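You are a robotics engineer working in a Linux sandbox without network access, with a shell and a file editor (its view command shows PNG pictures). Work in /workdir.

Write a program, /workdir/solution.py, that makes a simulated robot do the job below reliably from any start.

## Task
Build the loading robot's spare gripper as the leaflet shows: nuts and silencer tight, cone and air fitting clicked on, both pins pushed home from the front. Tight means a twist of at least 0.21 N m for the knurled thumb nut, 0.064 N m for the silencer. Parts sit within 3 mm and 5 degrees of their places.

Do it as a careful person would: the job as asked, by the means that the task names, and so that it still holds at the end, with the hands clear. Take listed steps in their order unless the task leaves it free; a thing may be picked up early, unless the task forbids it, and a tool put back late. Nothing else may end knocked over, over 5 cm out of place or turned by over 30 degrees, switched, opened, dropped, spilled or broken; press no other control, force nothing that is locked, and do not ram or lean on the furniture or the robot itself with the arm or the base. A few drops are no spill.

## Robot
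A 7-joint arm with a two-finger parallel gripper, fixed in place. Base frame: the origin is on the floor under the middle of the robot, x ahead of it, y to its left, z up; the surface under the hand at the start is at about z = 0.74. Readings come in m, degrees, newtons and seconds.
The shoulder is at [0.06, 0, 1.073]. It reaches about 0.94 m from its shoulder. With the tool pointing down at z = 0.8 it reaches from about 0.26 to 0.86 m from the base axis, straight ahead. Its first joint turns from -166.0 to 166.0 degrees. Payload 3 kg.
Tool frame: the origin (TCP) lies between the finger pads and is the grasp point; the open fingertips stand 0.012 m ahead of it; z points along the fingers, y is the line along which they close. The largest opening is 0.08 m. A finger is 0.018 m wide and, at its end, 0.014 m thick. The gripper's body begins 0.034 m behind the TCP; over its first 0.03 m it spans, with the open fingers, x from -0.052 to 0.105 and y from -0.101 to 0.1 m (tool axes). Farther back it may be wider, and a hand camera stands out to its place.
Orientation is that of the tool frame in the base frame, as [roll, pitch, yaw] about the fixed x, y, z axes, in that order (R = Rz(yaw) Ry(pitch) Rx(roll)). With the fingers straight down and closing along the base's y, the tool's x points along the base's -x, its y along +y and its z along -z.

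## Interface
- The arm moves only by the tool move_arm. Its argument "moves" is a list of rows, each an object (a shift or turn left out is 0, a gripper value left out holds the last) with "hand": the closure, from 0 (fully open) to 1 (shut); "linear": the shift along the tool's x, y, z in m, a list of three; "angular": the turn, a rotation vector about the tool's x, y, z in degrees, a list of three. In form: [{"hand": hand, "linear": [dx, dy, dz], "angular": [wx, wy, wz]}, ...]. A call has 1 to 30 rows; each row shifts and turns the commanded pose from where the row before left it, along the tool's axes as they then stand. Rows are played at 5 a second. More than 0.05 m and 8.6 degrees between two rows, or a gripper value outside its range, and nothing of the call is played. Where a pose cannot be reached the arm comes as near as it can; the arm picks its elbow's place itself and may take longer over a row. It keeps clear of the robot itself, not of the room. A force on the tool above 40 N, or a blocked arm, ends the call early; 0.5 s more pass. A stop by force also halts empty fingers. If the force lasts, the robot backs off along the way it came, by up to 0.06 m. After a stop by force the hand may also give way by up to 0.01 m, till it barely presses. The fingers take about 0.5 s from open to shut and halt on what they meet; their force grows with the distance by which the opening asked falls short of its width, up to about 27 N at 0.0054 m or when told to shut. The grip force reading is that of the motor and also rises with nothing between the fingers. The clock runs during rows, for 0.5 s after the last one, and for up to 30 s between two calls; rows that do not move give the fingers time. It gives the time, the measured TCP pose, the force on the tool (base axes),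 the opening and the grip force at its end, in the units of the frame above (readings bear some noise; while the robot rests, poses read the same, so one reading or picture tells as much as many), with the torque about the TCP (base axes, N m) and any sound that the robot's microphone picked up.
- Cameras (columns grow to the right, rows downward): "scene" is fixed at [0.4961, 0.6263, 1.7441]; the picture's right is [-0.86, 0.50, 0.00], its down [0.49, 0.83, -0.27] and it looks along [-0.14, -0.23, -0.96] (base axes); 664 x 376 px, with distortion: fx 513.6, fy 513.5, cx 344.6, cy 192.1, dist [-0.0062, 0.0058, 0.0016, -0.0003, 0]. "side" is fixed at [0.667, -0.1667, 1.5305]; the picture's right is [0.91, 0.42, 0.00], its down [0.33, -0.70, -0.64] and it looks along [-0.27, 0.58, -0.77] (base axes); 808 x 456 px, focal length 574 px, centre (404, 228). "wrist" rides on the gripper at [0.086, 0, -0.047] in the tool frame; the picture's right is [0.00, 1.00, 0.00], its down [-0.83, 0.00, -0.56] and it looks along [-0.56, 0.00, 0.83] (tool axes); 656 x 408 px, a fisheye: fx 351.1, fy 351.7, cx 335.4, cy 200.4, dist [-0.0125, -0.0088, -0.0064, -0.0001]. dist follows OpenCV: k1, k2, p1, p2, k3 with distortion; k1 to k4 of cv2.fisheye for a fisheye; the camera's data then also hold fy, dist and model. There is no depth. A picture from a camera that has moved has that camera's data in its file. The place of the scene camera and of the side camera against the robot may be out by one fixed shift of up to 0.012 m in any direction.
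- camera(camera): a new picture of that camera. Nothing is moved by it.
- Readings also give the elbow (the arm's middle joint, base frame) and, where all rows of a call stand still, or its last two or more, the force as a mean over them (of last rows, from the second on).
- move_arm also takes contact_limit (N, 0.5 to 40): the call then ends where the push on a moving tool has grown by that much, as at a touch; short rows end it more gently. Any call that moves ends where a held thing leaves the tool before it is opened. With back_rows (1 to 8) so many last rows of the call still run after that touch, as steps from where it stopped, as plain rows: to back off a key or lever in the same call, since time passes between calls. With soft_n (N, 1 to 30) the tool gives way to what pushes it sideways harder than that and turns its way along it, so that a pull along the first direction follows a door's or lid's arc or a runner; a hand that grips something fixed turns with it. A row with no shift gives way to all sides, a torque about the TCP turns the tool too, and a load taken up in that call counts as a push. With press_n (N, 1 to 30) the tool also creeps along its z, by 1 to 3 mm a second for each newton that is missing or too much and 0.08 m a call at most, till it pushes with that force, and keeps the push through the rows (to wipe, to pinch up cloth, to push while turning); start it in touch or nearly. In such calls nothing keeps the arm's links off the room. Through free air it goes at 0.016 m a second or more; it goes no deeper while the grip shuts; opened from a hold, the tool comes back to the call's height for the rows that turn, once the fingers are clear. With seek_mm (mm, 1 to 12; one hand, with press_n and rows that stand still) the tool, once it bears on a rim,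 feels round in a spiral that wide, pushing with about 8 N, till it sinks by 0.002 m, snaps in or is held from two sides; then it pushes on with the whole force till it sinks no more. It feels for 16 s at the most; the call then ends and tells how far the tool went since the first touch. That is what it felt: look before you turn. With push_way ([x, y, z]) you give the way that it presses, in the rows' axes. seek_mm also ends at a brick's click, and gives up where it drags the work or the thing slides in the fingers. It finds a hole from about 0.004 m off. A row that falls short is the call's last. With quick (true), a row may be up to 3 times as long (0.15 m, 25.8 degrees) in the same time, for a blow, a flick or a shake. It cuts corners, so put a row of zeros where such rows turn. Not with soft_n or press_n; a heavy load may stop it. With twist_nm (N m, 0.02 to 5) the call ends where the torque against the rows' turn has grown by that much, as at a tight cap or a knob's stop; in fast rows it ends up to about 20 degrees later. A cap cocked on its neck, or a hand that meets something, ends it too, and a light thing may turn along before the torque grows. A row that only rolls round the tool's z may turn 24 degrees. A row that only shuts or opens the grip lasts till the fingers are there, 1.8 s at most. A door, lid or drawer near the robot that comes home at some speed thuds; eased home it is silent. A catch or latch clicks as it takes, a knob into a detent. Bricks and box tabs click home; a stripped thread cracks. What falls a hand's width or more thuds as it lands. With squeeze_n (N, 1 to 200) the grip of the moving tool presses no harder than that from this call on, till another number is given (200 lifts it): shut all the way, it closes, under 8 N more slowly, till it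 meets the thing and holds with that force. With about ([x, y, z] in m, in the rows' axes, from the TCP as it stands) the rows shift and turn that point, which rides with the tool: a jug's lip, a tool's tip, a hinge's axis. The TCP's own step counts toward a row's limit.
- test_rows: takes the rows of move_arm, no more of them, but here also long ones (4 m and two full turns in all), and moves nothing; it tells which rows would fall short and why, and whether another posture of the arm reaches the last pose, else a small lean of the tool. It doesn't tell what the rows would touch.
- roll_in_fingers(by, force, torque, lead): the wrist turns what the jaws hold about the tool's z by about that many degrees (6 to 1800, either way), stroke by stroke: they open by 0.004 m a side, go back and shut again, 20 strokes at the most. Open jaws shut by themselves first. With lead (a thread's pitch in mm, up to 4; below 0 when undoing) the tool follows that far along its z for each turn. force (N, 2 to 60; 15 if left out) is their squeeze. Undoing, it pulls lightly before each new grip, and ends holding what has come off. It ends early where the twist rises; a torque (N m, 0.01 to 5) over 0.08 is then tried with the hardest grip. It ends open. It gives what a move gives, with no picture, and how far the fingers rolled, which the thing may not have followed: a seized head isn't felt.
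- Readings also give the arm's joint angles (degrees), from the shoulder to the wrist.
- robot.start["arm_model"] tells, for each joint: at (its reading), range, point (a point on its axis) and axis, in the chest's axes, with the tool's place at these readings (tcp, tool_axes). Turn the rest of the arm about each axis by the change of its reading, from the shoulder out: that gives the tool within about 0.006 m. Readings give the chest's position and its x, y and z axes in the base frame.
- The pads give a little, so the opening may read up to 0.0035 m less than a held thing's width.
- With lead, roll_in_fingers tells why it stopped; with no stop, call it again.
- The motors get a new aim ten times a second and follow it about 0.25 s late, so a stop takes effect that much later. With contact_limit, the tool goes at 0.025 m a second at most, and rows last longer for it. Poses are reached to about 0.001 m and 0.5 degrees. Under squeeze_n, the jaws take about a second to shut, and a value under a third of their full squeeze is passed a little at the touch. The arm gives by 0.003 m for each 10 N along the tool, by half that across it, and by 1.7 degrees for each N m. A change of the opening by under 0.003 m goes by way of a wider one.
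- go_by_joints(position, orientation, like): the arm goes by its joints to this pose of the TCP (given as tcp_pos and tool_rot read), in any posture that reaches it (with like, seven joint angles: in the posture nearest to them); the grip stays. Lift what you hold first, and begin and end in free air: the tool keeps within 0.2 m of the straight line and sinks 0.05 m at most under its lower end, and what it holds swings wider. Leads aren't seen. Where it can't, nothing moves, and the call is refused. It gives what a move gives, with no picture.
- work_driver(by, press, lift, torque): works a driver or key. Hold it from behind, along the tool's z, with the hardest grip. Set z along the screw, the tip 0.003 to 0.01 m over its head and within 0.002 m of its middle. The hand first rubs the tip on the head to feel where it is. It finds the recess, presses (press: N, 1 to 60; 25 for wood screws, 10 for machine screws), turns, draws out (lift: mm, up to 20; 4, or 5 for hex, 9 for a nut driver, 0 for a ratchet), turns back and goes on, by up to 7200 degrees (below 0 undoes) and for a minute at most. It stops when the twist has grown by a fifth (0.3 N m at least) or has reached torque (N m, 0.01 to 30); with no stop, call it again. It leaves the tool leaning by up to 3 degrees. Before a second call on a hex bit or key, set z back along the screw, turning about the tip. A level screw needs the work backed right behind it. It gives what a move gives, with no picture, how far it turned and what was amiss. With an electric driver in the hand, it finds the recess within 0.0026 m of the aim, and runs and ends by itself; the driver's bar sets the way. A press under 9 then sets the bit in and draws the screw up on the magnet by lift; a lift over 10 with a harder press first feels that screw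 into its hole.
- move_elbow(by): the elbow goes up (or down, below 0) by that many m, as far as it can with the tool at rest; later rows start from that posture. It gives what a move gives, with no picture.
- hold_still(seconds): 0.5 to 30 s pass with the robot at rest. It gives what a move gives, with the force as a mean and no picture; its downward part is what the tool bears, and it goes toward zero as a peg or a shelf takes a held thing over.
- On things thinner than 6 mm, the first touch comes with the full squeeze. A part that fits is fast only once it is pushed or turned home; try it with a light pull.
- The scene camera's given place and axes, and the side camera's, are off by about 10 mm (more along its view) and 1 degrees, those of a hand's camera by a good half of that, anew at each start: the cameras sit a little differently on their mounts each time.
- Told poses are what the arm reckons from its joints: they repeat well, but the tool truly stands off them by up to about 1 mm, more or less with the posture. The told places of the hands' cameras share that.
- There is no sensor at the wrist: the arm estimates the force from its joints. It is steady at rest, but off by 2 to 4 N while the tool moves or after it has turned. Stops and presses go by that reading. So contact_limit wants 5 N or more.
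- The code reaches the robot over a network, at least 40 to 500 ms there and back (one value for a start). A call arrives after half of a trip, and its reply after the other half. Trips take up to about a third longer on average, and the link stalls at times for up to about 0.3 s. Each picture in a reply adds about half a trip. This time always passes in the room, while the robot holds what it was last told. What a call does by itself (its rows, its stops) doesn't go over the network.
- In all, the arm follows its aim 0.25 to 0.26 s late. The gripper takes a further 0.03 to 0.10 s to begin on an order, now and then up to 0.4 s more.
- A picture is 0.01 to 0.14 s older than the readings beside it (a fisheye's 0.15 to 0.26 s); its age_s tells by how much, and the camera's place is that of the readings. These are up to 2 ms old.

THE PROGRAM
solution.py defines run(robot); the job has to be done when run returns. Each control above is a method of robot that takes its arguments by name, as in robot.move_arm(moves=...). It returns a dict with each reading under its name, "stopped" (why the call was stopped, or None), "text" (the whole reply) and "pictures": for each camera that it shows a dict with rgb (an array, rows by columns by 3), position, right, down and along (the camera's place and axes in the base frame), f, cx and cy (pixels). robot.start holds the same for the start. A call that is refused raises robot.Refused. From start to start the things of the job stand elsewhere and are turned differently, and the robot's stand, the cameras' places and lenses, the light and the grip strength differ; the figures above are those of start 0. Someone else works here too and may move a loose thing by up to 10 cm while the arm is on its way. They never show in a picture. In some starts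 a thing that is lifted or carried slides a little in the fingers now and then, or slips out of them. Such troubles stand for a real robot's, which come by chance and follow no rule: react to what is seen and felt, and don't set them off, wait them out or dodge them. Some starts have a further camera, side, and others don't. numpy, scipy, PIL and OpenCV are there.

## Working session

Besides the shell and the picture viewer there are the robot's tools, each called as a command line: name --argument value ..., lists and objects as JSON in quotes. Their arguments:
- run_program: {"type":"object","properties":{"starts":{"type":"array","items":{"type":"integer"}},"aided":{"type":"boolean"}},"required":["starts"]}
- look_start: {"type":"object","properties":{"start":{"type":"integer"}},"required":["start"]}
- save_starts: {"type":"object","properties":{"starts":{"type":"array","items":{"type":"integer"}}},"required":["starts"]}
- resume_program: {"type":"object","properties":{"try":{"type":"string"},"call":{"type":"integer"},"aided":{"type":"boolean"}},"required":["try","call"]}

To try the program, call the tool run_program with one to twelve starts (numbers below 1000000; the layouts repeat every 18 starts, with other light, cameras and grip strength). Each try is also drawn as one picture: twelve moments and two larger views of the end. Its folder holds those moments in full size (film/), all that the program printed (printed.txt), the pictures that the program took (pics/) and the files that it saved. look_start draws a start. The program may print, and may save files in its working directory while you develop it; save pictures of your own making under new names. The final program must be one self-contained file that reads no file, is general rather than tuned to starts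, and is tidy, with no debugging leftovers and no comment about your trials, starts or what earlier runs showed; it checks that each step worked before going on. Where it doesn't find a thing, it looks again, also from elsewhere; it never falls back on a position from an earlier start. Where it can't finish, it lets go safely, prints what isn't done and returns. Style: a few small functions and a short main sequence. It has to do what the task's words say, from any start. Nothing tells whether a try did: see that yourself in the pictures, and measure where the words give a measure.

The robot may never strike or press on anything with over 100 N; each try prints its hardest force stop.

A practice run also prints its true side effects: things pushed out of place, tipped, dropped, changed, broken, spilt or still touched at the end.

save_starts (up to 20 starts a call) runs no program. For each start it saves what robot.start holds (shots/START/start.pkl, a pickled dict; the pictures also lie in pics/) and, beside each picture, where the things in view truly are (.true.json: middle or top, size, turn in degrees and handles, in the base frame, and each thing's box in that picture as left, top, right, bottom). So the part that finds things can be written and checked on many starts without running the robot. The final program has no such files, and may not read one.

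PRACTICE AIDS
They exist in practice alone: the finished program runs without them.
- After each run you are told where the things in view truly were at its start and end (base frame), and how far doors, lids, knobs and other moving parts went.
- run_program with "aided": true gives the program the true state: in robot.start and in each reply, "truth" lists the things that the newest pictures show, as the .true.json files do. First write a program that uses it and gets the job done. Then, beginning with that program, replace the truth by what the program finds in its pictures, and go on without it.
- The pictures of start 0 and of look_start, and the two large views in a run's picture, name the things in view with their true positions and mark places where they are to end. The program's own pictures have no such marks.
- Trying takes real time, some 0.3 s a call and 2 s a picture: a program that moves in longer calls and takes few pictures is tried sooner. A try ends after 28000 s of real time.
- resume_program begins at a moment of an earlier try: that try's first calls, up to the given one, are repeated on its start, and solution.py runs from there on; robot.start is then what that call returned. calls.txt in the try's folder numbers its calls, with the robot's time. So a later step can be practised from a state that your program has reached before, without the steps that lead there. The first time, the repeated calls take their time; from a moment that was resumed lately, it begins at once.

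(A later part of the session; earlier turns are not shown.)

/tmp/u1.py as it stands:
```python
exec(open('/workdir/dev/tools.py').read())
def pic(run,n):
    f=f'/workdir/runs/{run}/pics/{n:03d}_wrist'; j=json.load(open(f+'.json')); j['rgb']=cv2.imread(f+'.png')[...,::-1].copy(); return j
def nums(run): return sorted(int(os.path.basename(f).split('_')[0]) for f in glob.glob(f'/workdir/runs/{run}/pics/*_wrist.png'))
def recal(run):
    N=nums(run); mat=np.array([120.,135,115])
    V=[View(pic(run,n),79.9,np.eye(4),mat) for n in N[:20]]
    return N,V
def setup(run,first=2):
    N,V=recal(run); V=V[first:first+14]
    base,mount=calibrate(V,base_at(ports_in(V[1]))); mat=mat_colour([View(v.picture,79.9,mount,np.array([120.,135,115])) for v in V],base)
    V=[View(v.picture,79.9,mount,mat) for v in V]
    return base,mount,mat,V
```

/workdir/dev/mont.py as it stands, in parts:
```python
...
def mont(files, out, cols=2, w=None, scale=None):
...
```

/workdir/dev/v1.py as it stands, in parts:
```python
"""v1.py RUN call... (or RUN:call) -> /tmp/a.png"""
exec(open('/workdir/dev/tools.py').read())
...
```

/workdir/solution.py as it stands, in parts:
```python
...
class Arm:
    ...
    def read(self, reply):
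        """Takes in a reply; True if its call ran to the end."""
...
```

run_program --starts '[342,343,344,345,346,347,348,349,350,351,352,353]'

```text
start 342: the program ran to its end; ended at 1448 s after 789 calls; force stops 1, the hardest at 40 N; side effects: none; picture: runs/025_start342/film.png
truly, at the start (base frame, m): seal collar middle [0.194, 0.629, 0.744], turned -111.0 degrees; cylinder barrel middle [0.245, 0.49, 0.769], turned 55.0 degrees; piston middle [0.196, 0.409, 0.796], turned 138.0 degrees; return spring middle [0.294, 0.675, 0.756], turned -70.0 degrees; gripper head middle [0.297, 0.286, 0.758], turned -42.0 degrees; rod bush middle [0.335, 0.54, 0.759], turned -78.0 degrees; gripper jaw middle [0.53, 0.47, 0.782], turned -171.0 degrees; lock pin middle [0.459, 0.163, 0.756], turned -45.0 degrees; jaw pad middle [0.462, 0.572, 0.757], turned -108.0 degrees; gripper jaw middle [0.665, 0.347, 0.745], turned -139.0 degrees; lock pin middle [0.502, 0.121, 0.756], turned -45.0 degrees; jaw pad middle [0.557, 0.229, 0.757], turned -160.0 degrees; drive cone middle [0.317, 0.615, 0.754], turned -50.0 degrees; knurled thumb nut middle [0.129, 0.432, 0.75], turned -36.0 degrees; knurled thumb nut middle [0.148, 0.546, 0.75], turned -10.0 degrees; air fitting middle [0.679, 0.226, 0.765], turned -45.0 degrees
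truly, at the end (base frame, m): seal collar middle [0.414, 0.386, 0.776], turned -173.0 degrees; cylinder barrel middle [0.414, 0.386, 0.809], turned 48.0 degrees; piston middle [0.414, 0.386, 0.844], turned 133.0 degrees; return spring middle [0.415, 0.386, 0.818], turned -100.0 degrees; gripper head middle [0.414, 0.385, 0.857], turned -45.0 degrees; rod bush middle [0.414, 0.385, 0.86], turned 9.0 degrees; gripper jaw middle [0.392, 0.408, 0.895], turned -45.0 degrees; lock pin middle [0.383, 0.399, 0.864], turned -47.0 degrees; jaw pad middle [0.393, 0.408, 0.925], turned -45.0 degrees; gripper jaw middle [0.436, 0.363, 0.895], turned 135.0 degrees; lock pin middle [0.427, 0.355, 0.864], turned -44.0 degrees; jaw pad middle [0.436, 0.364, 0.925], turned 135.0 degrees; drive cone middle [0.414, 0.386, 0.9], turned -80.0 degrees; knurled thumb nut middle [0.47, 0.329, 0.863], turned 17.0 degrees; knurled thumb nut middle [0.357, 0.442, 0.863], turned 40.0 degrees; air fitting middle [0.333, 0.39, 0.781], turned 128.0 degrees
The gripper is built.

start 343: the program ran to its end; ended at 1374 s after 799 calls; force stops 0; side effects: none; picture: runs/025_start343/film.png
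truly, at the start (base frame, m): seal collar middle [0.714, 0.063, 0.744], turned 9.0 degrees; cylinder barrel middle [0.612, -0.156, 0.769], turned -158.0 degrees; piston middle [0.775, -0.081, 0.796], turned -87.0 degrees; return spring middle [0.369, -0.255, 0.756], turned 178.0 degrees; gripper head middle [0.384, -0.151, 0.758], turned -129.0 degrees; rod bush middle [0.662, -0.202, 0.759], turned -90.0 degrees; gripper jaw middle [0.488, -0.512, 0.782], turned -12.0 degrees; lock pin middle [0.269, -0.353, 0.756], turned -135.0 degrees; jaw pad middle [0.518, -0.462, 0.757], turned 150.0 degrees; gripper jaw middle [0.149, -0.387, 0.782], turned -80.0 degrees; lock pin middle [0.227, -0.395, 0.756], turned -135.0 degrees; jaw pad middle [0.426, -0.62, 0.757], turned 175.0 degrees; drive cone middle [0.722, -0.148, 0.754], turned -144.0 degrees; knurled thumb nut middle [0.546, -0.08, 0.75], turned -112.0 degrees; knurled thumb nut middle [0.619, -0.033, 0.75], turned -127.0 degrees; air fitting middle [0.332, -0.573, 0.765], turned -135.0 degrees
truly, at the end (base frame, m): seal collar middle [0.491, -0.308, 0.776], turned -11.0 degrees; cylinder barrel middle [0.492, -0.307, 0.809], turned -162.0 degrees; piston middle [0.492, -0.308, 0.844], turned -124.0 degrees; return spring middle [0.492, -0.308, 0.818], turned -171.0 degrees; gripper head middle [0.492, -0.308, 0.857], turned -135.0 degrees; rod bush middle [0.492, -0.308, 0.86], turned -21.0 degrees; gripper jaw middle [0.514, -0.286, 0.895], turned 45.0 degrees; lock pin middle [0.504, -0.277, 0.864], turned -137.0 degrees; jaw pad middle [0.47, -0.33, 0.925], turned -135.0 degrees; gripper jaw middle [0.47, -0.33, 0.895], turned 45.0 degrees; lock pin middle [0.461, -0.321, 0.864], turned 52.0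 degrees; jaw pad middle [0.514, -0.286, 0.925], turned -135.0 degrees; drive cone middle [0.492, -0.308, 0.9], turned -152.0 degrees; knurled thumb nut middle [0.548, -0.251, 0.863], turned -82.0 degrees; knurled thumb nut middle [0.435, -0.364, 0.863], turned -85.0 degrees; air fitting middle [0.496, -0.227, 0.781], turned -151.0 degrees
Trying again: the pin slipped out of the fingers.
The gripper is built.

start 344: the program ran to its end; ended at 1265 s after 817 calls; force stops 0; side effects: none; picture: runs/025_start344/film.png
truly, at the start (base frame, m): seal collar middle [0.139, 0.669, 0.744], turned 139.0 degrees; cylinder barrel middle [0.203, 0.624, 0.769], turned 89.0 degrees; piston middle [0.405, 0.69, 0.796], turned -61.0 degrees; return spring middle [0.069, 0.528, 0.756], turned -132.0 degrees; gripper head middle [0.247, 0.357, 0.758], turned -41.0 degrees; rod bush middle [0.262, 0.438, 0.759], turned 75.0 degrees; gripper jaw middle [0.749, 0.296, 0.782], turned -83.0 degrees; lock pin middle [0.419, 0.258, 0.756], turned 90.0 degrees; jaw pad middle [0.492, 0.542, 0.757], turned -173.0 degrees; gripper jaw middle [0.493, 0.359, 0.782], turned -170.0 degrees; lock pin middle [0.466, 0.227, 0.756], turned -45.0 degrees; jaw pad middle [0.484, 0.12, 0.757], turned 144.0 degrees; drive cone middle [0.216, 0.779, 0.754], turned 170.0 degrees; knurled thumb nut middle [0.124, 0.598, 0.75], turned -63.0 degrees; knurled thumb nut middle [0.044, 0.679, 0.75], turned 107.0 degrees; air fitting middle [0.643, 0.332, 0.765], turned -45.0 degrees
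truly, at the end (base frame, m): seal collar middle [0.379, 0.491, 0.776], turned 131.0 degrees; cylinder barrel middle [0.379, 0.492, 0.809], turned 67.0 degrees; piston middle [0.379, 0.492, 0.844], turned -69.0 degrees; return spring middle [0.379, 0.492, 0.818], turned -156.0 degrees; gripper head middle [0.378, 0.492, 0.857], turned -45.0 degrees; rod bush middle [0.378, 0.493, 0.86], turned 150.0 degrees; gripper jaw middle [0.356, 0.515, 0.895], turned -45.0 degrees; lock pin middle [0.391, 0.461, 0.864], turned -45.0 degrees; jaw pad middle [0.4, 0.47, 0.925], turned -44.0 degrees; gripper jaw middle [0.4, 0.47, 0.895], turned 136.0 degrees; lock pin middle [0.346, 0.505, 0.864], turned -47.0 degrees; jaw pad middle [0.357, 0.515, 0.925], turned 135.0 degrees; drive cone middle [0.379, 0.492, 0.9], turned 164.0 degrees; knurled thumb nut middle [0.322, 0.548, 0.863], turned -4.0 degrees; knurled thumb nut middle [0.435, 0.435, 0.863], turned 163.0 degrees; air fitting middle [0.298, 0.496, 0.781], turned 27.0 degrees
Trying again: the pin does not go into its place.
The gripper is built.

start 345: the program ran to its end; ended at 1334 s after 818 calls; force stops 0; side effects: none; picture: runs/025_start345/film.png
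truly, at the start (base frame, m): seal collar middle [-0.007, 0.56, 0.744], turned -60.0 degrees; cylinder barrel middle [0.288, 0.585, 0.769], turned 31.0 degrees; piston middle [0.432, 0.477, 0.796], turned 124.0 degrees; return spring middle [0.371, 0.508, 0.756], turned -125.0 degrees; gripper head middle [0.318, 0.239, 0.758], turned -45.0 degrees; rod bush middle [0.168, 0.441, 0.759], turned 31.0 degrees; gripper jaw middle [0.476, 0.206, 0.782], turned 53.0 degrees; lock pin middle [0.424, 0.128, 0.756], turned -45.0 degrees; jaw pad middle [0.742, 0.339, 0.757], turned -69.0 degrees; gripper jaw middle [0.572, 0.126, 0.782], turned 17.0 degrees; lock pin middle [0.466, 0.085, 0.756], turned -45.0 degrees; jaw pad middle [0.573, 0.346, 0.757], turned 59.0 degrees; drive cone middle [0.135, 0.494, 0.754], turned -19.0 degrees; knurled thumb nut middle [0.094, 0.433, 0.75], turned -34.0 degrees; knurled thumb nut middle [0.048, 0.511, 0.75], turned -92.0 degrees; air fitting middle [0.646, 0.21, 0.762], turned -137.0 degrees
truly, at the end (base frame, m): seal collar middle [0.379, 0.35, 0.776], turned -86.0 degrees; cylinder barrel middle [0.379, 0.35, 0.809], turned 31.0 degrees; piston middle [0.378, 0.35, 0.844], turned 120.0 degrees; return spring middle [0.379, 0.351, 0.818], turned -146.0 degrees; gripper head middle [0.378, 0.351, 0.857], turned -45.0 degrees; rod bush middle [0.378, 0.35, 0.86], turned 76.0 degrees; gripper jaw middle [0.401, 0.329, 0.895], turned -45.0 degrees; lock pin middle [0.392, 0.32, 0.864], turned -43.0 degrees; jaw pad middle [0.357, 0.373, 0.925], turned -45.0 degrees; gripper jaw middle [0.357, 0.373, 0.895], turned 135.0 degrees; lock pin middle [0.348, 0.364, 0.864], turned -47.0 degrees; jaw pad middle [0.401, 0.329,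 0.925], turned 135.0 degrees; drive cone middle [0.378, 0.35, 0.9], turned -51.0 degrees; knurled thumb nut middle [0.435, 0.293, 0.863], turned -15.0 degrees; knurled thumb nut middle [0.322, 0.407, 0.863], turned -43.0 degrees; air fitting middle [0.298, 0.354, 0.781], turned 71.0 degrees
Trying again: the jaw slipped out of the fingers.
The gripper is built.

start 346: the program ran to its end; ended at 1423 s after 860 calls; force stops 0; side effects: none; picture: runs/025_start346/film.png
truly, at the start (base frame, m): seal collar middle [0.475, 0.552, 0.744], turned -165.0 degrees; cylinder barrel middle [0.565, 0.341, 0.769], turned -88.0 degrees; piston middle [0.473, 0.238, 0.796], turned -55.0 degrees; return spring middle [0.57, 0.281, 0.756], turned 43.0 degrees; gripper head middle [0.727, 0.097, 0.758], turned 98.0 degrees; rod bush middle [0.694, 0.248, 0.759], turned 143.0 degrees; gripper jaw middle [0.782, -0.197, 0.782], turned 40.0 degrees; lock pin middle [0.49, -0.059, 0.756], turned -90.0 degrees; jaw pad middle [0.505, -0.252, 0.757], turned 172.0 degrees; gripper jaw middle [0.661, -0.134, 0.786], turned -72.0 degrees; lock pin middle [0.492, -0.111, 0.756], turned -123.0 degrees; jaw pad middle [0.521, -0.178, 0.757], turned 136.0 degrees; drive cone middle [0.617, 0.453, 0.754], turned -91.0 degrees; knurled thumb nut middle [0.485, 0.411, 0.75], turned -103.0 degrees; knurled thumb nut middle [0.567, 0.509, 0.75], turned -96.0 degrees; air fitting middle [0.69, -0.17, 0.765], turned -90.0 degrees
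truly, at the end (base frame, m): seal collar middle [0.615, 0.13, 0.776], turned 172.0 degrees; cylinder barrel middle [0.615, 0.13, 0.809], turned -99.0 degrees; piston middle [0.616, 0.13, 0.844], turned -70.0 degrees; return spring middle [0.616, 0.13, 0.818], turned -17.0 degrees; gripper head middle [0.616, 0.13, 0.857], turned 90.0 degrees; rod bush middle [0.616, 0.131, 0.86], turned -123.0 degrees; gripper jaw middle [0.616, 0.161, 0.895], turned 90.0 degrees; lock pin middle [0.603, 0.1, 0.864], turned -88.0 degrees; jaw pad middle [0.616, 0.161, 0.925], turned -90.0 degrees; gripper jaw middle [0.616, 0.099, 0.895], turned 90.0 degrees; lock pin middle [0.603, 0.162, 0.864], turned -92.0 degrees; jaw pad middle [0.616, 0.099, 0.925], turned 90.0 degrees; drive cone middle [0.616, 0.13, 0.9], turned -106.0 degrees; knurled thumb nut middle [0.615, 0.21, 0.863], turned -70.0 degrees; knurled thumb nut middle [0.615, 0.05, 0.863], turned -58.0 degrees; air fitting middle [0.561, 0.19, 0.781], turned 143.0 degrees
Trying again: the nut does not go into its place.
The gripper is built.

start 347: the program ran to its end; ended at 1288 s after 826 calls; force stops 0; side effects: none; picture: runs/025_start347/film.png
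truly, at the start (base frame, m): seal collar middle [0.096, 0.732, 0.744], turned -133.0 degrees; cylinder barrel middle [0.34, 0.738, 0.769], turned -57.0 degrees; piston middle [0.266, 0.659, 0.796], turned -114.0 degrees; return spring middle [0.174, 0.505, 0.756], turned -71.0 degrees; gripper head middle [0.337, 0.391, 0.758], turned 130.0 degrees; rod bush middle [0.234, 0.509, 0.759], turned 161.0 degrees; gripper jaw middle [0.627, 0.506, 0.782], turned 106.0 degrees; lock pin middle [0.494, 0.269, 0.756], turned -45.0 degrees; jaw pad middle [0.548, 0.54, 0.757], turned -6.0 degrees; gripper jaw middle [0.605, 0.568, 0.782], turned 14.0 degrees; lock pin middle [0.537, 0.227, 0.756], turned -45.0 degrees; jaw pad middle [0.422, 0.644, 0.757], turned 65.0 degrees; drive cone middle [0.305, 0.622, 0.754], turned -51.0 degrees; knurled thumb nut middle [0.144, 0.549, 0.75], turned -9.0 degrees; knurled thumb nut middle [0.125, 0.611, 0.75], turned -57.0 degrees; air fitting middle [0.714, 0.332, 0.765], turned -45.0 degrees
truly, at the end (base frame, m): seal collar middle [0.449, 0.492, 0.776], turned -150.0 degrees; cylinder barrel middle [0.448, 0.491, 0.809], turned -47.0 degrees; piston middle [0.448, 0.492, 0.844], turned -133.0 degrees; return spring middle [0.449, 0.491, 0.818], turned -105.0 degrees; gripper head middle [0.45, 0.492, 0.857], turned 135.0 degrees; rod bush middle [0.449, 0.492, 0.86], turned -175.0 degrees; gripper jaw middle [0.428, 0.514, 0.895], turned 135.0 degrees; lock pin middle [0.463, 0.461, 0.864], turned -43.0 degrees; jaw pad middle [0.472, 0.47, 0.925], turned -44.0 degrees; gripper jaw middle [0.472, 0.47, 0.895], turned 135.0 degrees; lock pin middle [0.419, 0.505, 0.864], turned -47.0 degrees; jaw pad middle [0.428,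 0.514, 0.925], turned 135.0 degrees; drive cone middle [0.448, 0.492, 0.9], turned 149.0 degrees; knurled thumb nut middle [0.505, 0.435, 0.863], turned 46.0 degrees; knurled thumb nut middle [0.392, 0.548, 0.863], turned -10.0 degrees; air fitting middle [0.368, 0.496, 0.781], turned 12.0 degrees
Trying again: the nut slipped out of the fingers.
Trying again: the cone slipped out of the fingers.
The gripper is built.

start 348: the program ran to its end; ended at 1404 s after 903 calls; force stops 0; side effects: none; picture: runs/025_start348/film.png
truly, at the start (base frame, m): seal collar middle [0.215, 0.584, 0.744], turned 132.0 degrees; cylinder barrel middle [0.53, 0.483, 0.769], turned -12.0 degrees; piston middle [0.418, 0.602, 0.796], turned -167.0 degrees; return spring middle [0.385, 0.33, 0.756], turned 170.0 degrees; gripper head middle [0.192, 0.458, 0.758], turned 124.0 degrees; rod bush middle [0.334, 0.697, 0.759], turned 87.0 degrees; gripper jaw middle [0.472, 0.523, 0.782], turned 62.0 degrees; lock pin middle [0.424, 0.269, 0.756], turned -45.0 degrees; jaw pad middle [0.513, 0.16, 0.757], turned 130.0 degrees; gripper jaw middle [0.506, 0.368, 0.782], turned 131.0 degrees; lock pin middle [0.466, 0.227, 0.756], turned -45.0 degrees; jaw pad middle [0.302, 0.364, 0.757], turned -68.0 degrees; drive cone middle [0.205, 0.8, 0.754], turned -7.0 degrees; knurled thumb nut middle [0.119, 0.635, 0.75], turned -62.0 degrees; knurled thumb nut middle [0.125, 0.761, 0.75], turned -5.0 degrees; air fitting middle [0.657, 0.3, 0.752], turned -167.0 degrees
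truly, at the end (base frame, m): seal collar middle [0.379, 0.491, 0.776], turned 34.0 degrees; cylinder barrel middle [0.378, 0.491, 0.809], turned 105.0 degrees; piston middle [0.378, 0.491, 0.844], turned -167.0 degrees; return spring middle [0.378, 0.491, 0.818], turned -145.0 degrees; gripper head middle [0.379, 0.492, 0.857], turned 135.0 degrees; rod bush middle [0.379, 0.491, 0.86], turned 176.0 degrees; gripper jaw middle [0.401, 0.47, 0.895], turned -45.0 degrees; lock pin middle [0.348, 0.505, 0.864], turned -47.0 degrees; jaw pad middle [0.357, 0.514, 0.925], turned 135.0 degrees; gripper jaw middle [0.357, 0.514, 0.895], turned 135.0 degrees; lock pin middle [0.391, 0.461, 0.864], turned -46.0 degrees; jaw pad middle [0.401, 0.47, 0.925], turned -45.0 degrees; drive cone middle [0.378, 0.491, 0.9], turned 10.0 degrees; knurled thumb nut middle [0.322, 0.548, 0.863], turned 1.0 degrees; knurled thumb nut middle [0.435, 0.435, 0.863], turned 52.0 degrees; air fitting middle [0.298, 0.496, 0.781], turned -92.0 degrees
Trying again: the fingers did not close on the fitting.
Trying again: the silencer slipped out of the fingers.
Trying again: the pin slipped out of the fingers.
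The gripper is built.

start 349: the program ran to its end; ended at 1377 s after 883 calls; force stops 0; side effects: none; picture: runs/025_start349/film.png
truly, at the start (base frame, m): seal collar middle [0.008, 0.755, 0.744], turned 168.0 degrees; cylinder barrel middle [0.115, 0.527, 0.769], turned -153.0 degrees; piston middle [-0.055, 0.677, 0.796], turned 79.0 degrees; return spring middle [0.379, 0.362, 0.756], turned 109.0 degrees; gripper head middle [0.219, 0.345, 0.758], turned -43.0 degrees; rod bush middle [0.256, 0.668, 0.759], turned -175.0 degrees; gripper jaw middle [0.533, 0.328, 0.786], turned 66.0 degrees; lock pin middle [0.353, 0.269, 0.756], turned -45.0 degrees; jaw pad middle [0.487, 0.255, 0.757], turned -63.0 degrees; gripper jaw middle [0.469, 0.52, 0.782], turned 83.0 degrees; lock pin middle [0.395, 0.227, 0.756], turned -45.0 degrees; jaw pad middle [0.368, 0.601, 0.757], turned 23.0 degrees; drive cone middle [0.133, 0.765, 0.754], turned 151.0 degrees; knurled thumb nut middle [0.146, 0.664, 0.75], turned -26.0 degrees; knurled thumb nut middle [-0.028, 0.599, 0.75], turned -74.0 degrees; air fitting middle [0.6, 0.363, 0.748], turned -48.0 degrees
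truly, at the end (base frame, m): seal collar middle [0.307, 0.491, 0.776], turned 162.0 degrees; cylinder barrel middle [0.307, 0.491, 0.809], turned -176.0 degrees; piston middle [0.307, 0.491, 0.844], turned 49.0 degrees; return spring middle [0.307, 0.491, 0.818], turned -74.0 degrees; gripper head middle [0.308, 0.491, 0.857], turned -45.0 degrees; rod bush middle [0.308, 0.491, 0.86], turned 143.0 degrees; gripper jaw middle [0.286, 0.513, 0.895], turned 135.0 degrees; lock pin middle [0.322, 0.46, 0.864], turned -43.0 degrees; jaw pad middle [0.286, 0.514, 0.925], turned -45.0 degrees; gripper jaw middle [0.331, 0.47, 0.895], turned 135.0 degrees; lock pin middle [0.277, 0.505, 0.864], turned -47.0 degrees; jaw pad middle [0.331, 0.47, 0.925], turned 136.0 degrees; drive cone middle [0.307, 0.491, 0.9], turned 137.0 degrees; knurled thumb nut middle [0.364, 0.435, 0.863], turned -12.0 degrees; knurled thumb nut middle [0.251, 0.548, 0.863], turned -39.0 degrees; air fitting middle [0.227, 0.496, 0.781], turned -53.0 degrees
Trying again: the spring slipped out of the fingers.
Trying again: the bush slipped out of the fingers.
The gripper is built.

start 350: the program ran to its end; ended at 1258 s after 801 calls; force stops 0; side effects: none; picture: runs/025_start350/film.png
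truly, at the start (base frame, m): seal collar middle [0.691, 0.482, 0.744], turned 170.0 degrees; cylinder barrel middle [0.586, 0.345, 0.769], turned 70.0 degrees; piston middle [0.693, 0.331, 0.796], turned -109.0 degrees; return spring middle [0.373, 0.528, 0.756], turned 151.0 degrees; gripper head middle [0.419, 0.168, 0.758], turned 93.0 degrees; rod bush middle [0.351, 0.265, 0.759], turned -159.0 degrees; gripper jaw middle [0.481, -0.224, 0.782], turned 104.0 degrees; lock pin middle [0.44, -0.059, 0.756], turned -90.0 degrees; jaw pad middle [0.528, -0.1, 0.757], turned 132.0 degrees; gripper jaw middle [0.665, 0.138, 0.782], turned -107.0 degrees; lock pin middle [0.44, -0.119, 0.756], turned -90.0 degrees; jaw pad middle [0.565, -0.163, 0.757], turned -85.0 degrees; drive cone middle [0.52, 0.403, 0.754], turned -88.0 degrees; knurled thumb nut middle [0.488, 0.285, 0.75], turned -74.0 degrees; knurled thumb nut middle [0.448, 0.443, 0.75], turned -103.0 degrees; air fitting middle [0.64, -0.17, 0.765], turned -90.0 degrees
truly, at the end (base frame, m): seal collar middle [0.566, 0.129, 0.776], turned 162.0 degrees; cylinder barrel middle [0.565, 0.129, 0.809], turned 23.0 degrees; piston middle [0.565, 0.129, 0.844], turned -129.0 degrees; return spring middle [0.563, 0.129, 0.818], turned 111.0 degrees; gripper head middle [0.565, 0.13, 0.857], turned 90.0 degrees; rod bush middle [0.565, 0.129, 0.86], turned -139.0 degrees; gripper jaw middle [0.564, 0.161, 0.895], turned -90.0 degrees; lock pin middle [0.552, 0.099, 0.864], turned -89.0 degrees; jaw pad middle [0.565, 0.099, 0.925], turned 90.0 degrees; gripper jaw middle [0.565, 0.099, 0.895], turned 90.0 degrees; lock pin middle [0.552, 0.161, 0.864], turned -92.0 degrees; jaw pad middle [0.565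, 0.161, 0.925], turned -91.0 degrees; drive cone middle [0.565, 0.129, 0.9], turned -103.0 degrees; knurled thumb nut middle [0.565, 0.05, 0.863], turned 19.0 degrees; knurled thumb nut middle [0.565, 0.21, 0.863], turned -50.0 degrees; air fitting middle [0.511, 0.19, 0.781], turned -15.0 degrees
The gripper is built.

start 351: the program ran to its end; ended at 1361 s after 825 calls; force stops 1, the hardest at 40 N; side effects: none; picture: runs/025_start351/film.png
truly, at the start (base frame, m): seal collar middle [0.148, 0.703, 0.744], turned -72.0 degrees; cylinder barrel middle [0.126, 0.432, 0.769], turned 13.0 degrees; piston middle [0.418, 0.571, 0.796], turned -21.0 degrees; return spring middle [0.354, 0.603, 0.756], turned -147.0 degrees; gripper head middle [0.292, 0.289, 0.758], turned -38.0 degrees; rod bush middle [0.27, 0.544, 0.759], turned 157.0 degrees; gripper jaw middle [0.713, 0.353, 0.782], turned -170.0 degrees; lock pin middle [0.424, 0.199, 0.756], turned -45.0 degrees; jaw pad middle [0.235, 0.507, 0.757], turned -111.0 degrees; gripper jaw middle [0.394, 0.125, 0.782], turned 25.0 degrees; lock pin middle [0.466, 0.156, 0.756], turned -45.0 degrees; jaw pad middle [0.617, 0.135, 0.757], turned 5.0 degrees; drive cone middle [0.252, 0.608, 0.754], turned -24.0 degrees; knurled thumb nut middle [0.045, 0.473, 0.75], turned -39.0 degrees; knurled thumb nut middle [0.179, 0.543, 0.75], turned -57.0 degrees; air fitting middle [0.666, 0.297, 0.748], turned 135.0 degrees
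truly, at the end (base frame, m): seal collar middle [0.378, 0.42, 0.776], turned -91.0 degrees; cylinder barrel middle [0.378, 0.42, 0.809], turned 8.0 degrees; piston middle [0.378, 0.421, 0.844], turned -35.0 degrees; return spring middle [0.379, 0.421, 0.818], turned -167.0 degrees; gripper head middle [0.379, 0.421, 0.857], turned -45.0 degrees; rod bush middle [0.378, 0.421, 0.86], turned -149.0 degrees; gripper jaw middle [0.401, 0.399, 0.895], turned 135.0 degrees; lock pin middle [0.348, 0.435, 0.864], turned -47.0 degrees; jaw pad middle [0.401, 0.399, 0.925], turned -45.0 degrees; gripper jaw middle [0.357, 0.443, 0.895], turned 136.0 degrees; lock pin middle [0.392, 0.39, 0.864], turned 134.0 degrees; jaw pad middle [0.357, 0.443, 0.925], turned 136.0 degrees; drive cone middle [0.378, 0.421, 0.9], turned -26.0 degrees; knurled thumb nut middle [0.322, 0.477, 0.863], turned 10.0 degrees; knurled thumb nut middle [0.435, 0.364, 0.863], turned -31.0 degrees; air fitting middle [0.298, 0.425, 0.781], turned 83.0 degrees
Trying again: the pin slipped out of the fingers.
The gripper is built.

start 352: the program ran to its end; ended at 1270 s after 770 calls; force stops 4, the hardest at 40 N; side effects: none; picture: runs/025_start352/film.png
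truly, at the start (base frame, m): seal collar middle [0.456, 0.503, 0.744], turned 119.0 degrees; cylinder barrel middle [0.618, 0.229, 0.769], turned 95.0 degrees; piston middle [0.345, 0.474, 0.796], turned -24.0 degrees; return spring middle [0.317, 0.181, 0.756], turned 30.0 degrees; gripper head middle [0.38, 0.138, 0.758], turned -85.0 degrees; rod bush middle [0.588, 0.334, 0.759], turned 2.0 degrees; gripper jaw middle [0.514, -0.183, 0.782], turned -138.0 degrees; lock pin middle [0.39, -0.059, 0.756], turned -90.0 degrees; jaw pad middle [0.662, -0.022, 0.757], turned -125.0 degrees; gripper jaw middle [0.643, 0.056, 0.782], turned 132.0 degrees; lock pin middle [0.39, -0.119, 0.756], turned -90.0 degrees; jaw pad middle [0.613, 0.163, 0.757], turned -40.0 degrees; drive cone middle [0.447, 0.397, 0.754], turned 82.0 degrees; knurled thumb nut middle [0.372, 0.299, 0.75], turned -129.0 degrees; knurled thumb nut middle [0.394, 0.387, 0.75], turned -76.0 degrees; air fitting middle [0.57, -0.161, 0.762], turned 93.0 degrees
truly, at the end (base frame, m): seal collar middle [0.515, 0.13, 0.776], turned 100.0 degrees; cylinder barrel middle [0.515, 0.13, 0.809], turned 100.0 degrees; piston middle [0.515, 0.13, 0.844], turned -71.0 degrees; return spring middle [0.516, 0.129, 0.818], turned 52.0 degrees; gripper head middle [0.516, 0.129, 0.857], turned -90.0 degrees; rod bush middle [0.515, 0.13, 0.86], turned 70.0 degrees; gripper jaw middle [0.516, 0.16, 0.895], turned -90.0 degrees; lock pin middle [0.503, 0.098, 0.864], turned -88.0 degrees; jaw pad middle [0.516, 0.161, 0.925], turned -90.0 degrees; gripper jaw middle [0.516, 0.098, 0.895], turned -90.0 degrees; lock pin middle [0.503, 0.161, 0.864], turned -92.0 degrees; jaw pad middle [0.516, 0.098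, 0.925], turned -90.0 degrees; drive cone middle [0.515, 0.13, 0.9], turned 54.0 degrees; knurled thumb nut middle [0.515, 0.21, 0.863], turned -88.0 degrees; knurled thumb nut middle [0.515, 0.05, 0.863], turned -33.0 degrees; air fitting middle [0.461, 0.19, 0.781], turned -154.0 degrees
The gripper is built.

start 353: the program ran to its end; ended at 1191 s after 790 calls; force stops 1, the hardest at 40 N; side effects: none; picture: runs/025_start353/film.png
truly, at the start (base frame, m): seal collar middle [0.36, 0.428, 0.744], turned -112.0 degrees; cylinder barrel middle [0.593, -0.028, 0.769], turned -6.0 degrees; piston middle [0.689, 0.124, 0.796], turned 111.0 degrees; return spring middle [0.641, 0.055, 0.756], turned 164.0 degrees; gripper head middle [0.362, 0.141, 0.758], turned -64.0 degrees; rod bush middle [0.567, 0.254, 0.759], turned 7.0 degrees; gripper jaw middle [0.669, -0.014, 0.782], turned -99.0 degrees; lock pin middle [0.39, -0.159, 0.756], turned -90.0 degrees; jaw pad middle [0.733, -0.145, 0.757], turned 46.0 degrees; gripper jaw middle [0.495, -0.297, 0.782], turned 83.0 degrees; lock pin middle [0.39, -0.219, 0.756], turned -90.0 degrees; jaw pad middle [0.507, -0.349, 0.757], turned -17.0 degrees; drive cone middle [0.598, 0.398, 0.754], turned 131.0 degrees; knurled thumb nut middle [0.426, 0.301, 0.75], turned 99.0 degrees; knurled thumb nut middle [0.439, 0.369, 0.75], turned -99.0 degrees; air fitting middle [0.59, -0.27, 0.765], turned -90.0 degrees
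truly, at the end (base frame, m): seal collar middle [0.515, 0.03, 0.776], turned -144.0 degrees; cylinder barrel middle [0.516, 0.03, 0.809], turned 56.0 degrees; piston middle [0.515, 0.03, 0.844], turned 109.0 degrees; return spring middle [0.516, 0.03, 0.818], turned 108.0 degrees; gripper head middle [0.515, 0.029, 0.857], turned -90.0 degrees; rod bush middle [0.515, 0.03, 0.86], turned 50.0 degrees; gripper jaw middle [0.515, 0.061, 0.895], turned -90.0 degrees; lock pin middle [0.502, 0.061, 0.864], turned -92.0 degrees; jaw pad middle [0.515, -0.002, 0.925], turned 90.0 degrees; gripper jaw middle [0.515, -0.002, 0.895], turned -90.0 degrees; lock pin middle [0.502, -0.002, 0.864], turned -88.0 degrees; jaw pad middle [0.515, 0.06, 0.925], turned 90.0 degrees; drive cone middle [0.515, 0.03, 0.9], turned 98.0 degrees; knurled thumb nut middle [0.515, -0.05, 0.863], turned 152.0 degrees; knurled thumb nut middle [0.515, 0.11, 0.863], turned -44.0 degrees; air fitting middle [0.461, 0.09, 0.781], turned -87.0 degrees
The gripper is built.
```

```bash
cd /workdir; cmp solution.py bak/solution_025.py && echo "solution.py is the tested build"; export OMP_NUM_THREADS=1; python3 - <<'E'
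exec(open('/tmp/u1.py').read())
ims=[]
for s in (343,351):
    run=f'025_start{s}'; N=nums(run)
    for n in (N[-4],N[-1]):
        im=cv2.imread(f'/workdir/runs/{run}/pics/{n:03d}_wrist.png'); cv2.putText(im,f'{s} #{n}',(5,20),0,.6,(255,255,255),2); ims.append(im)
mont(ims,'/tmp/a.png',2)
E
```

```text
solution.py is the tested build
```

View /tmp/a.png

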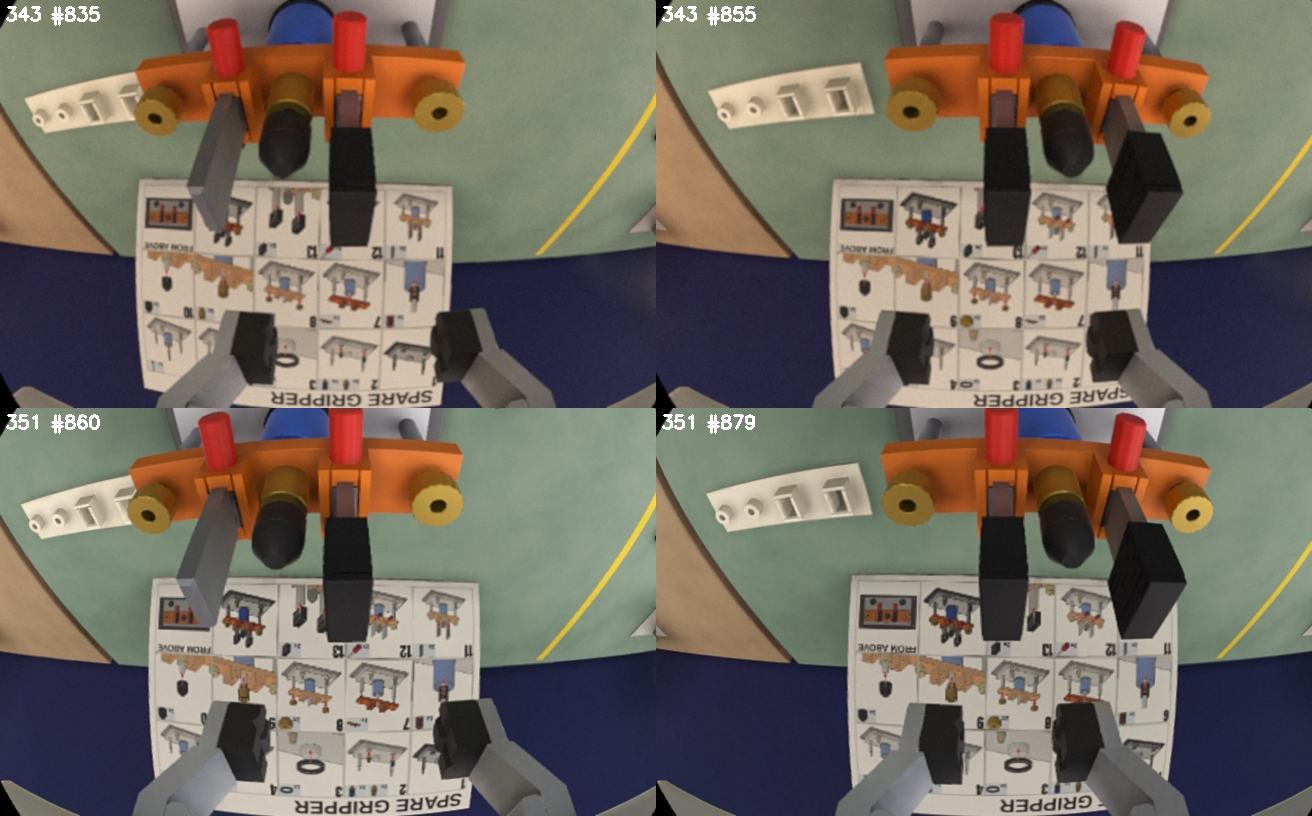

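View /workdir/runs/025_start343/film.png

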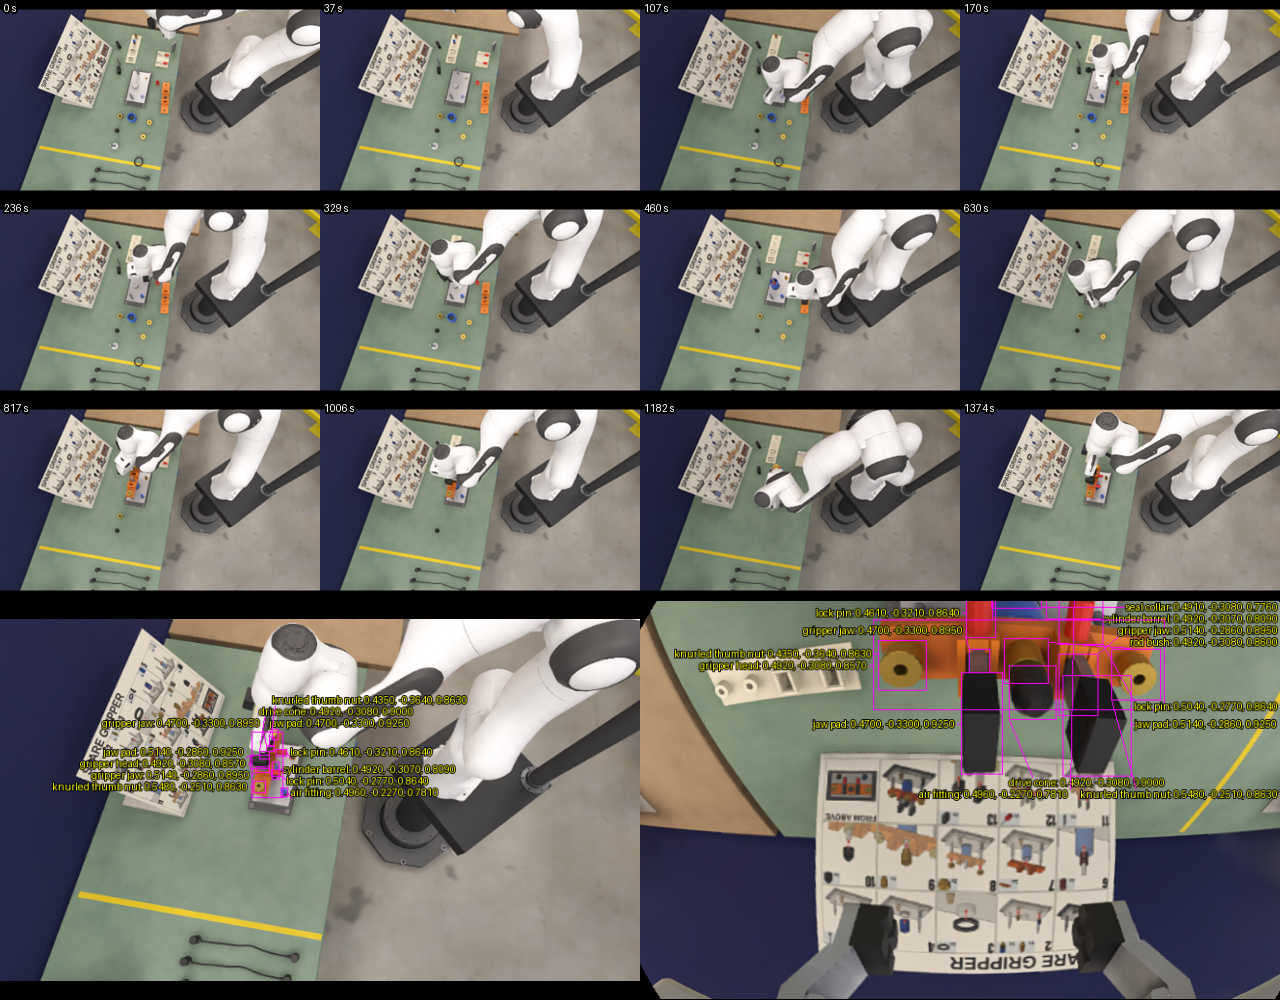

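```bash
cd /workdir && cmp solution.py bak/solution_025.py && echo same && wc solution.py && awk 'length>120' solution.py | wc -l && grep -n "open(\|pickle\|truth\|imwrite\|np.load" solution.py | head
```

```text
same
 1878 11829 90921 solution.py
0
```

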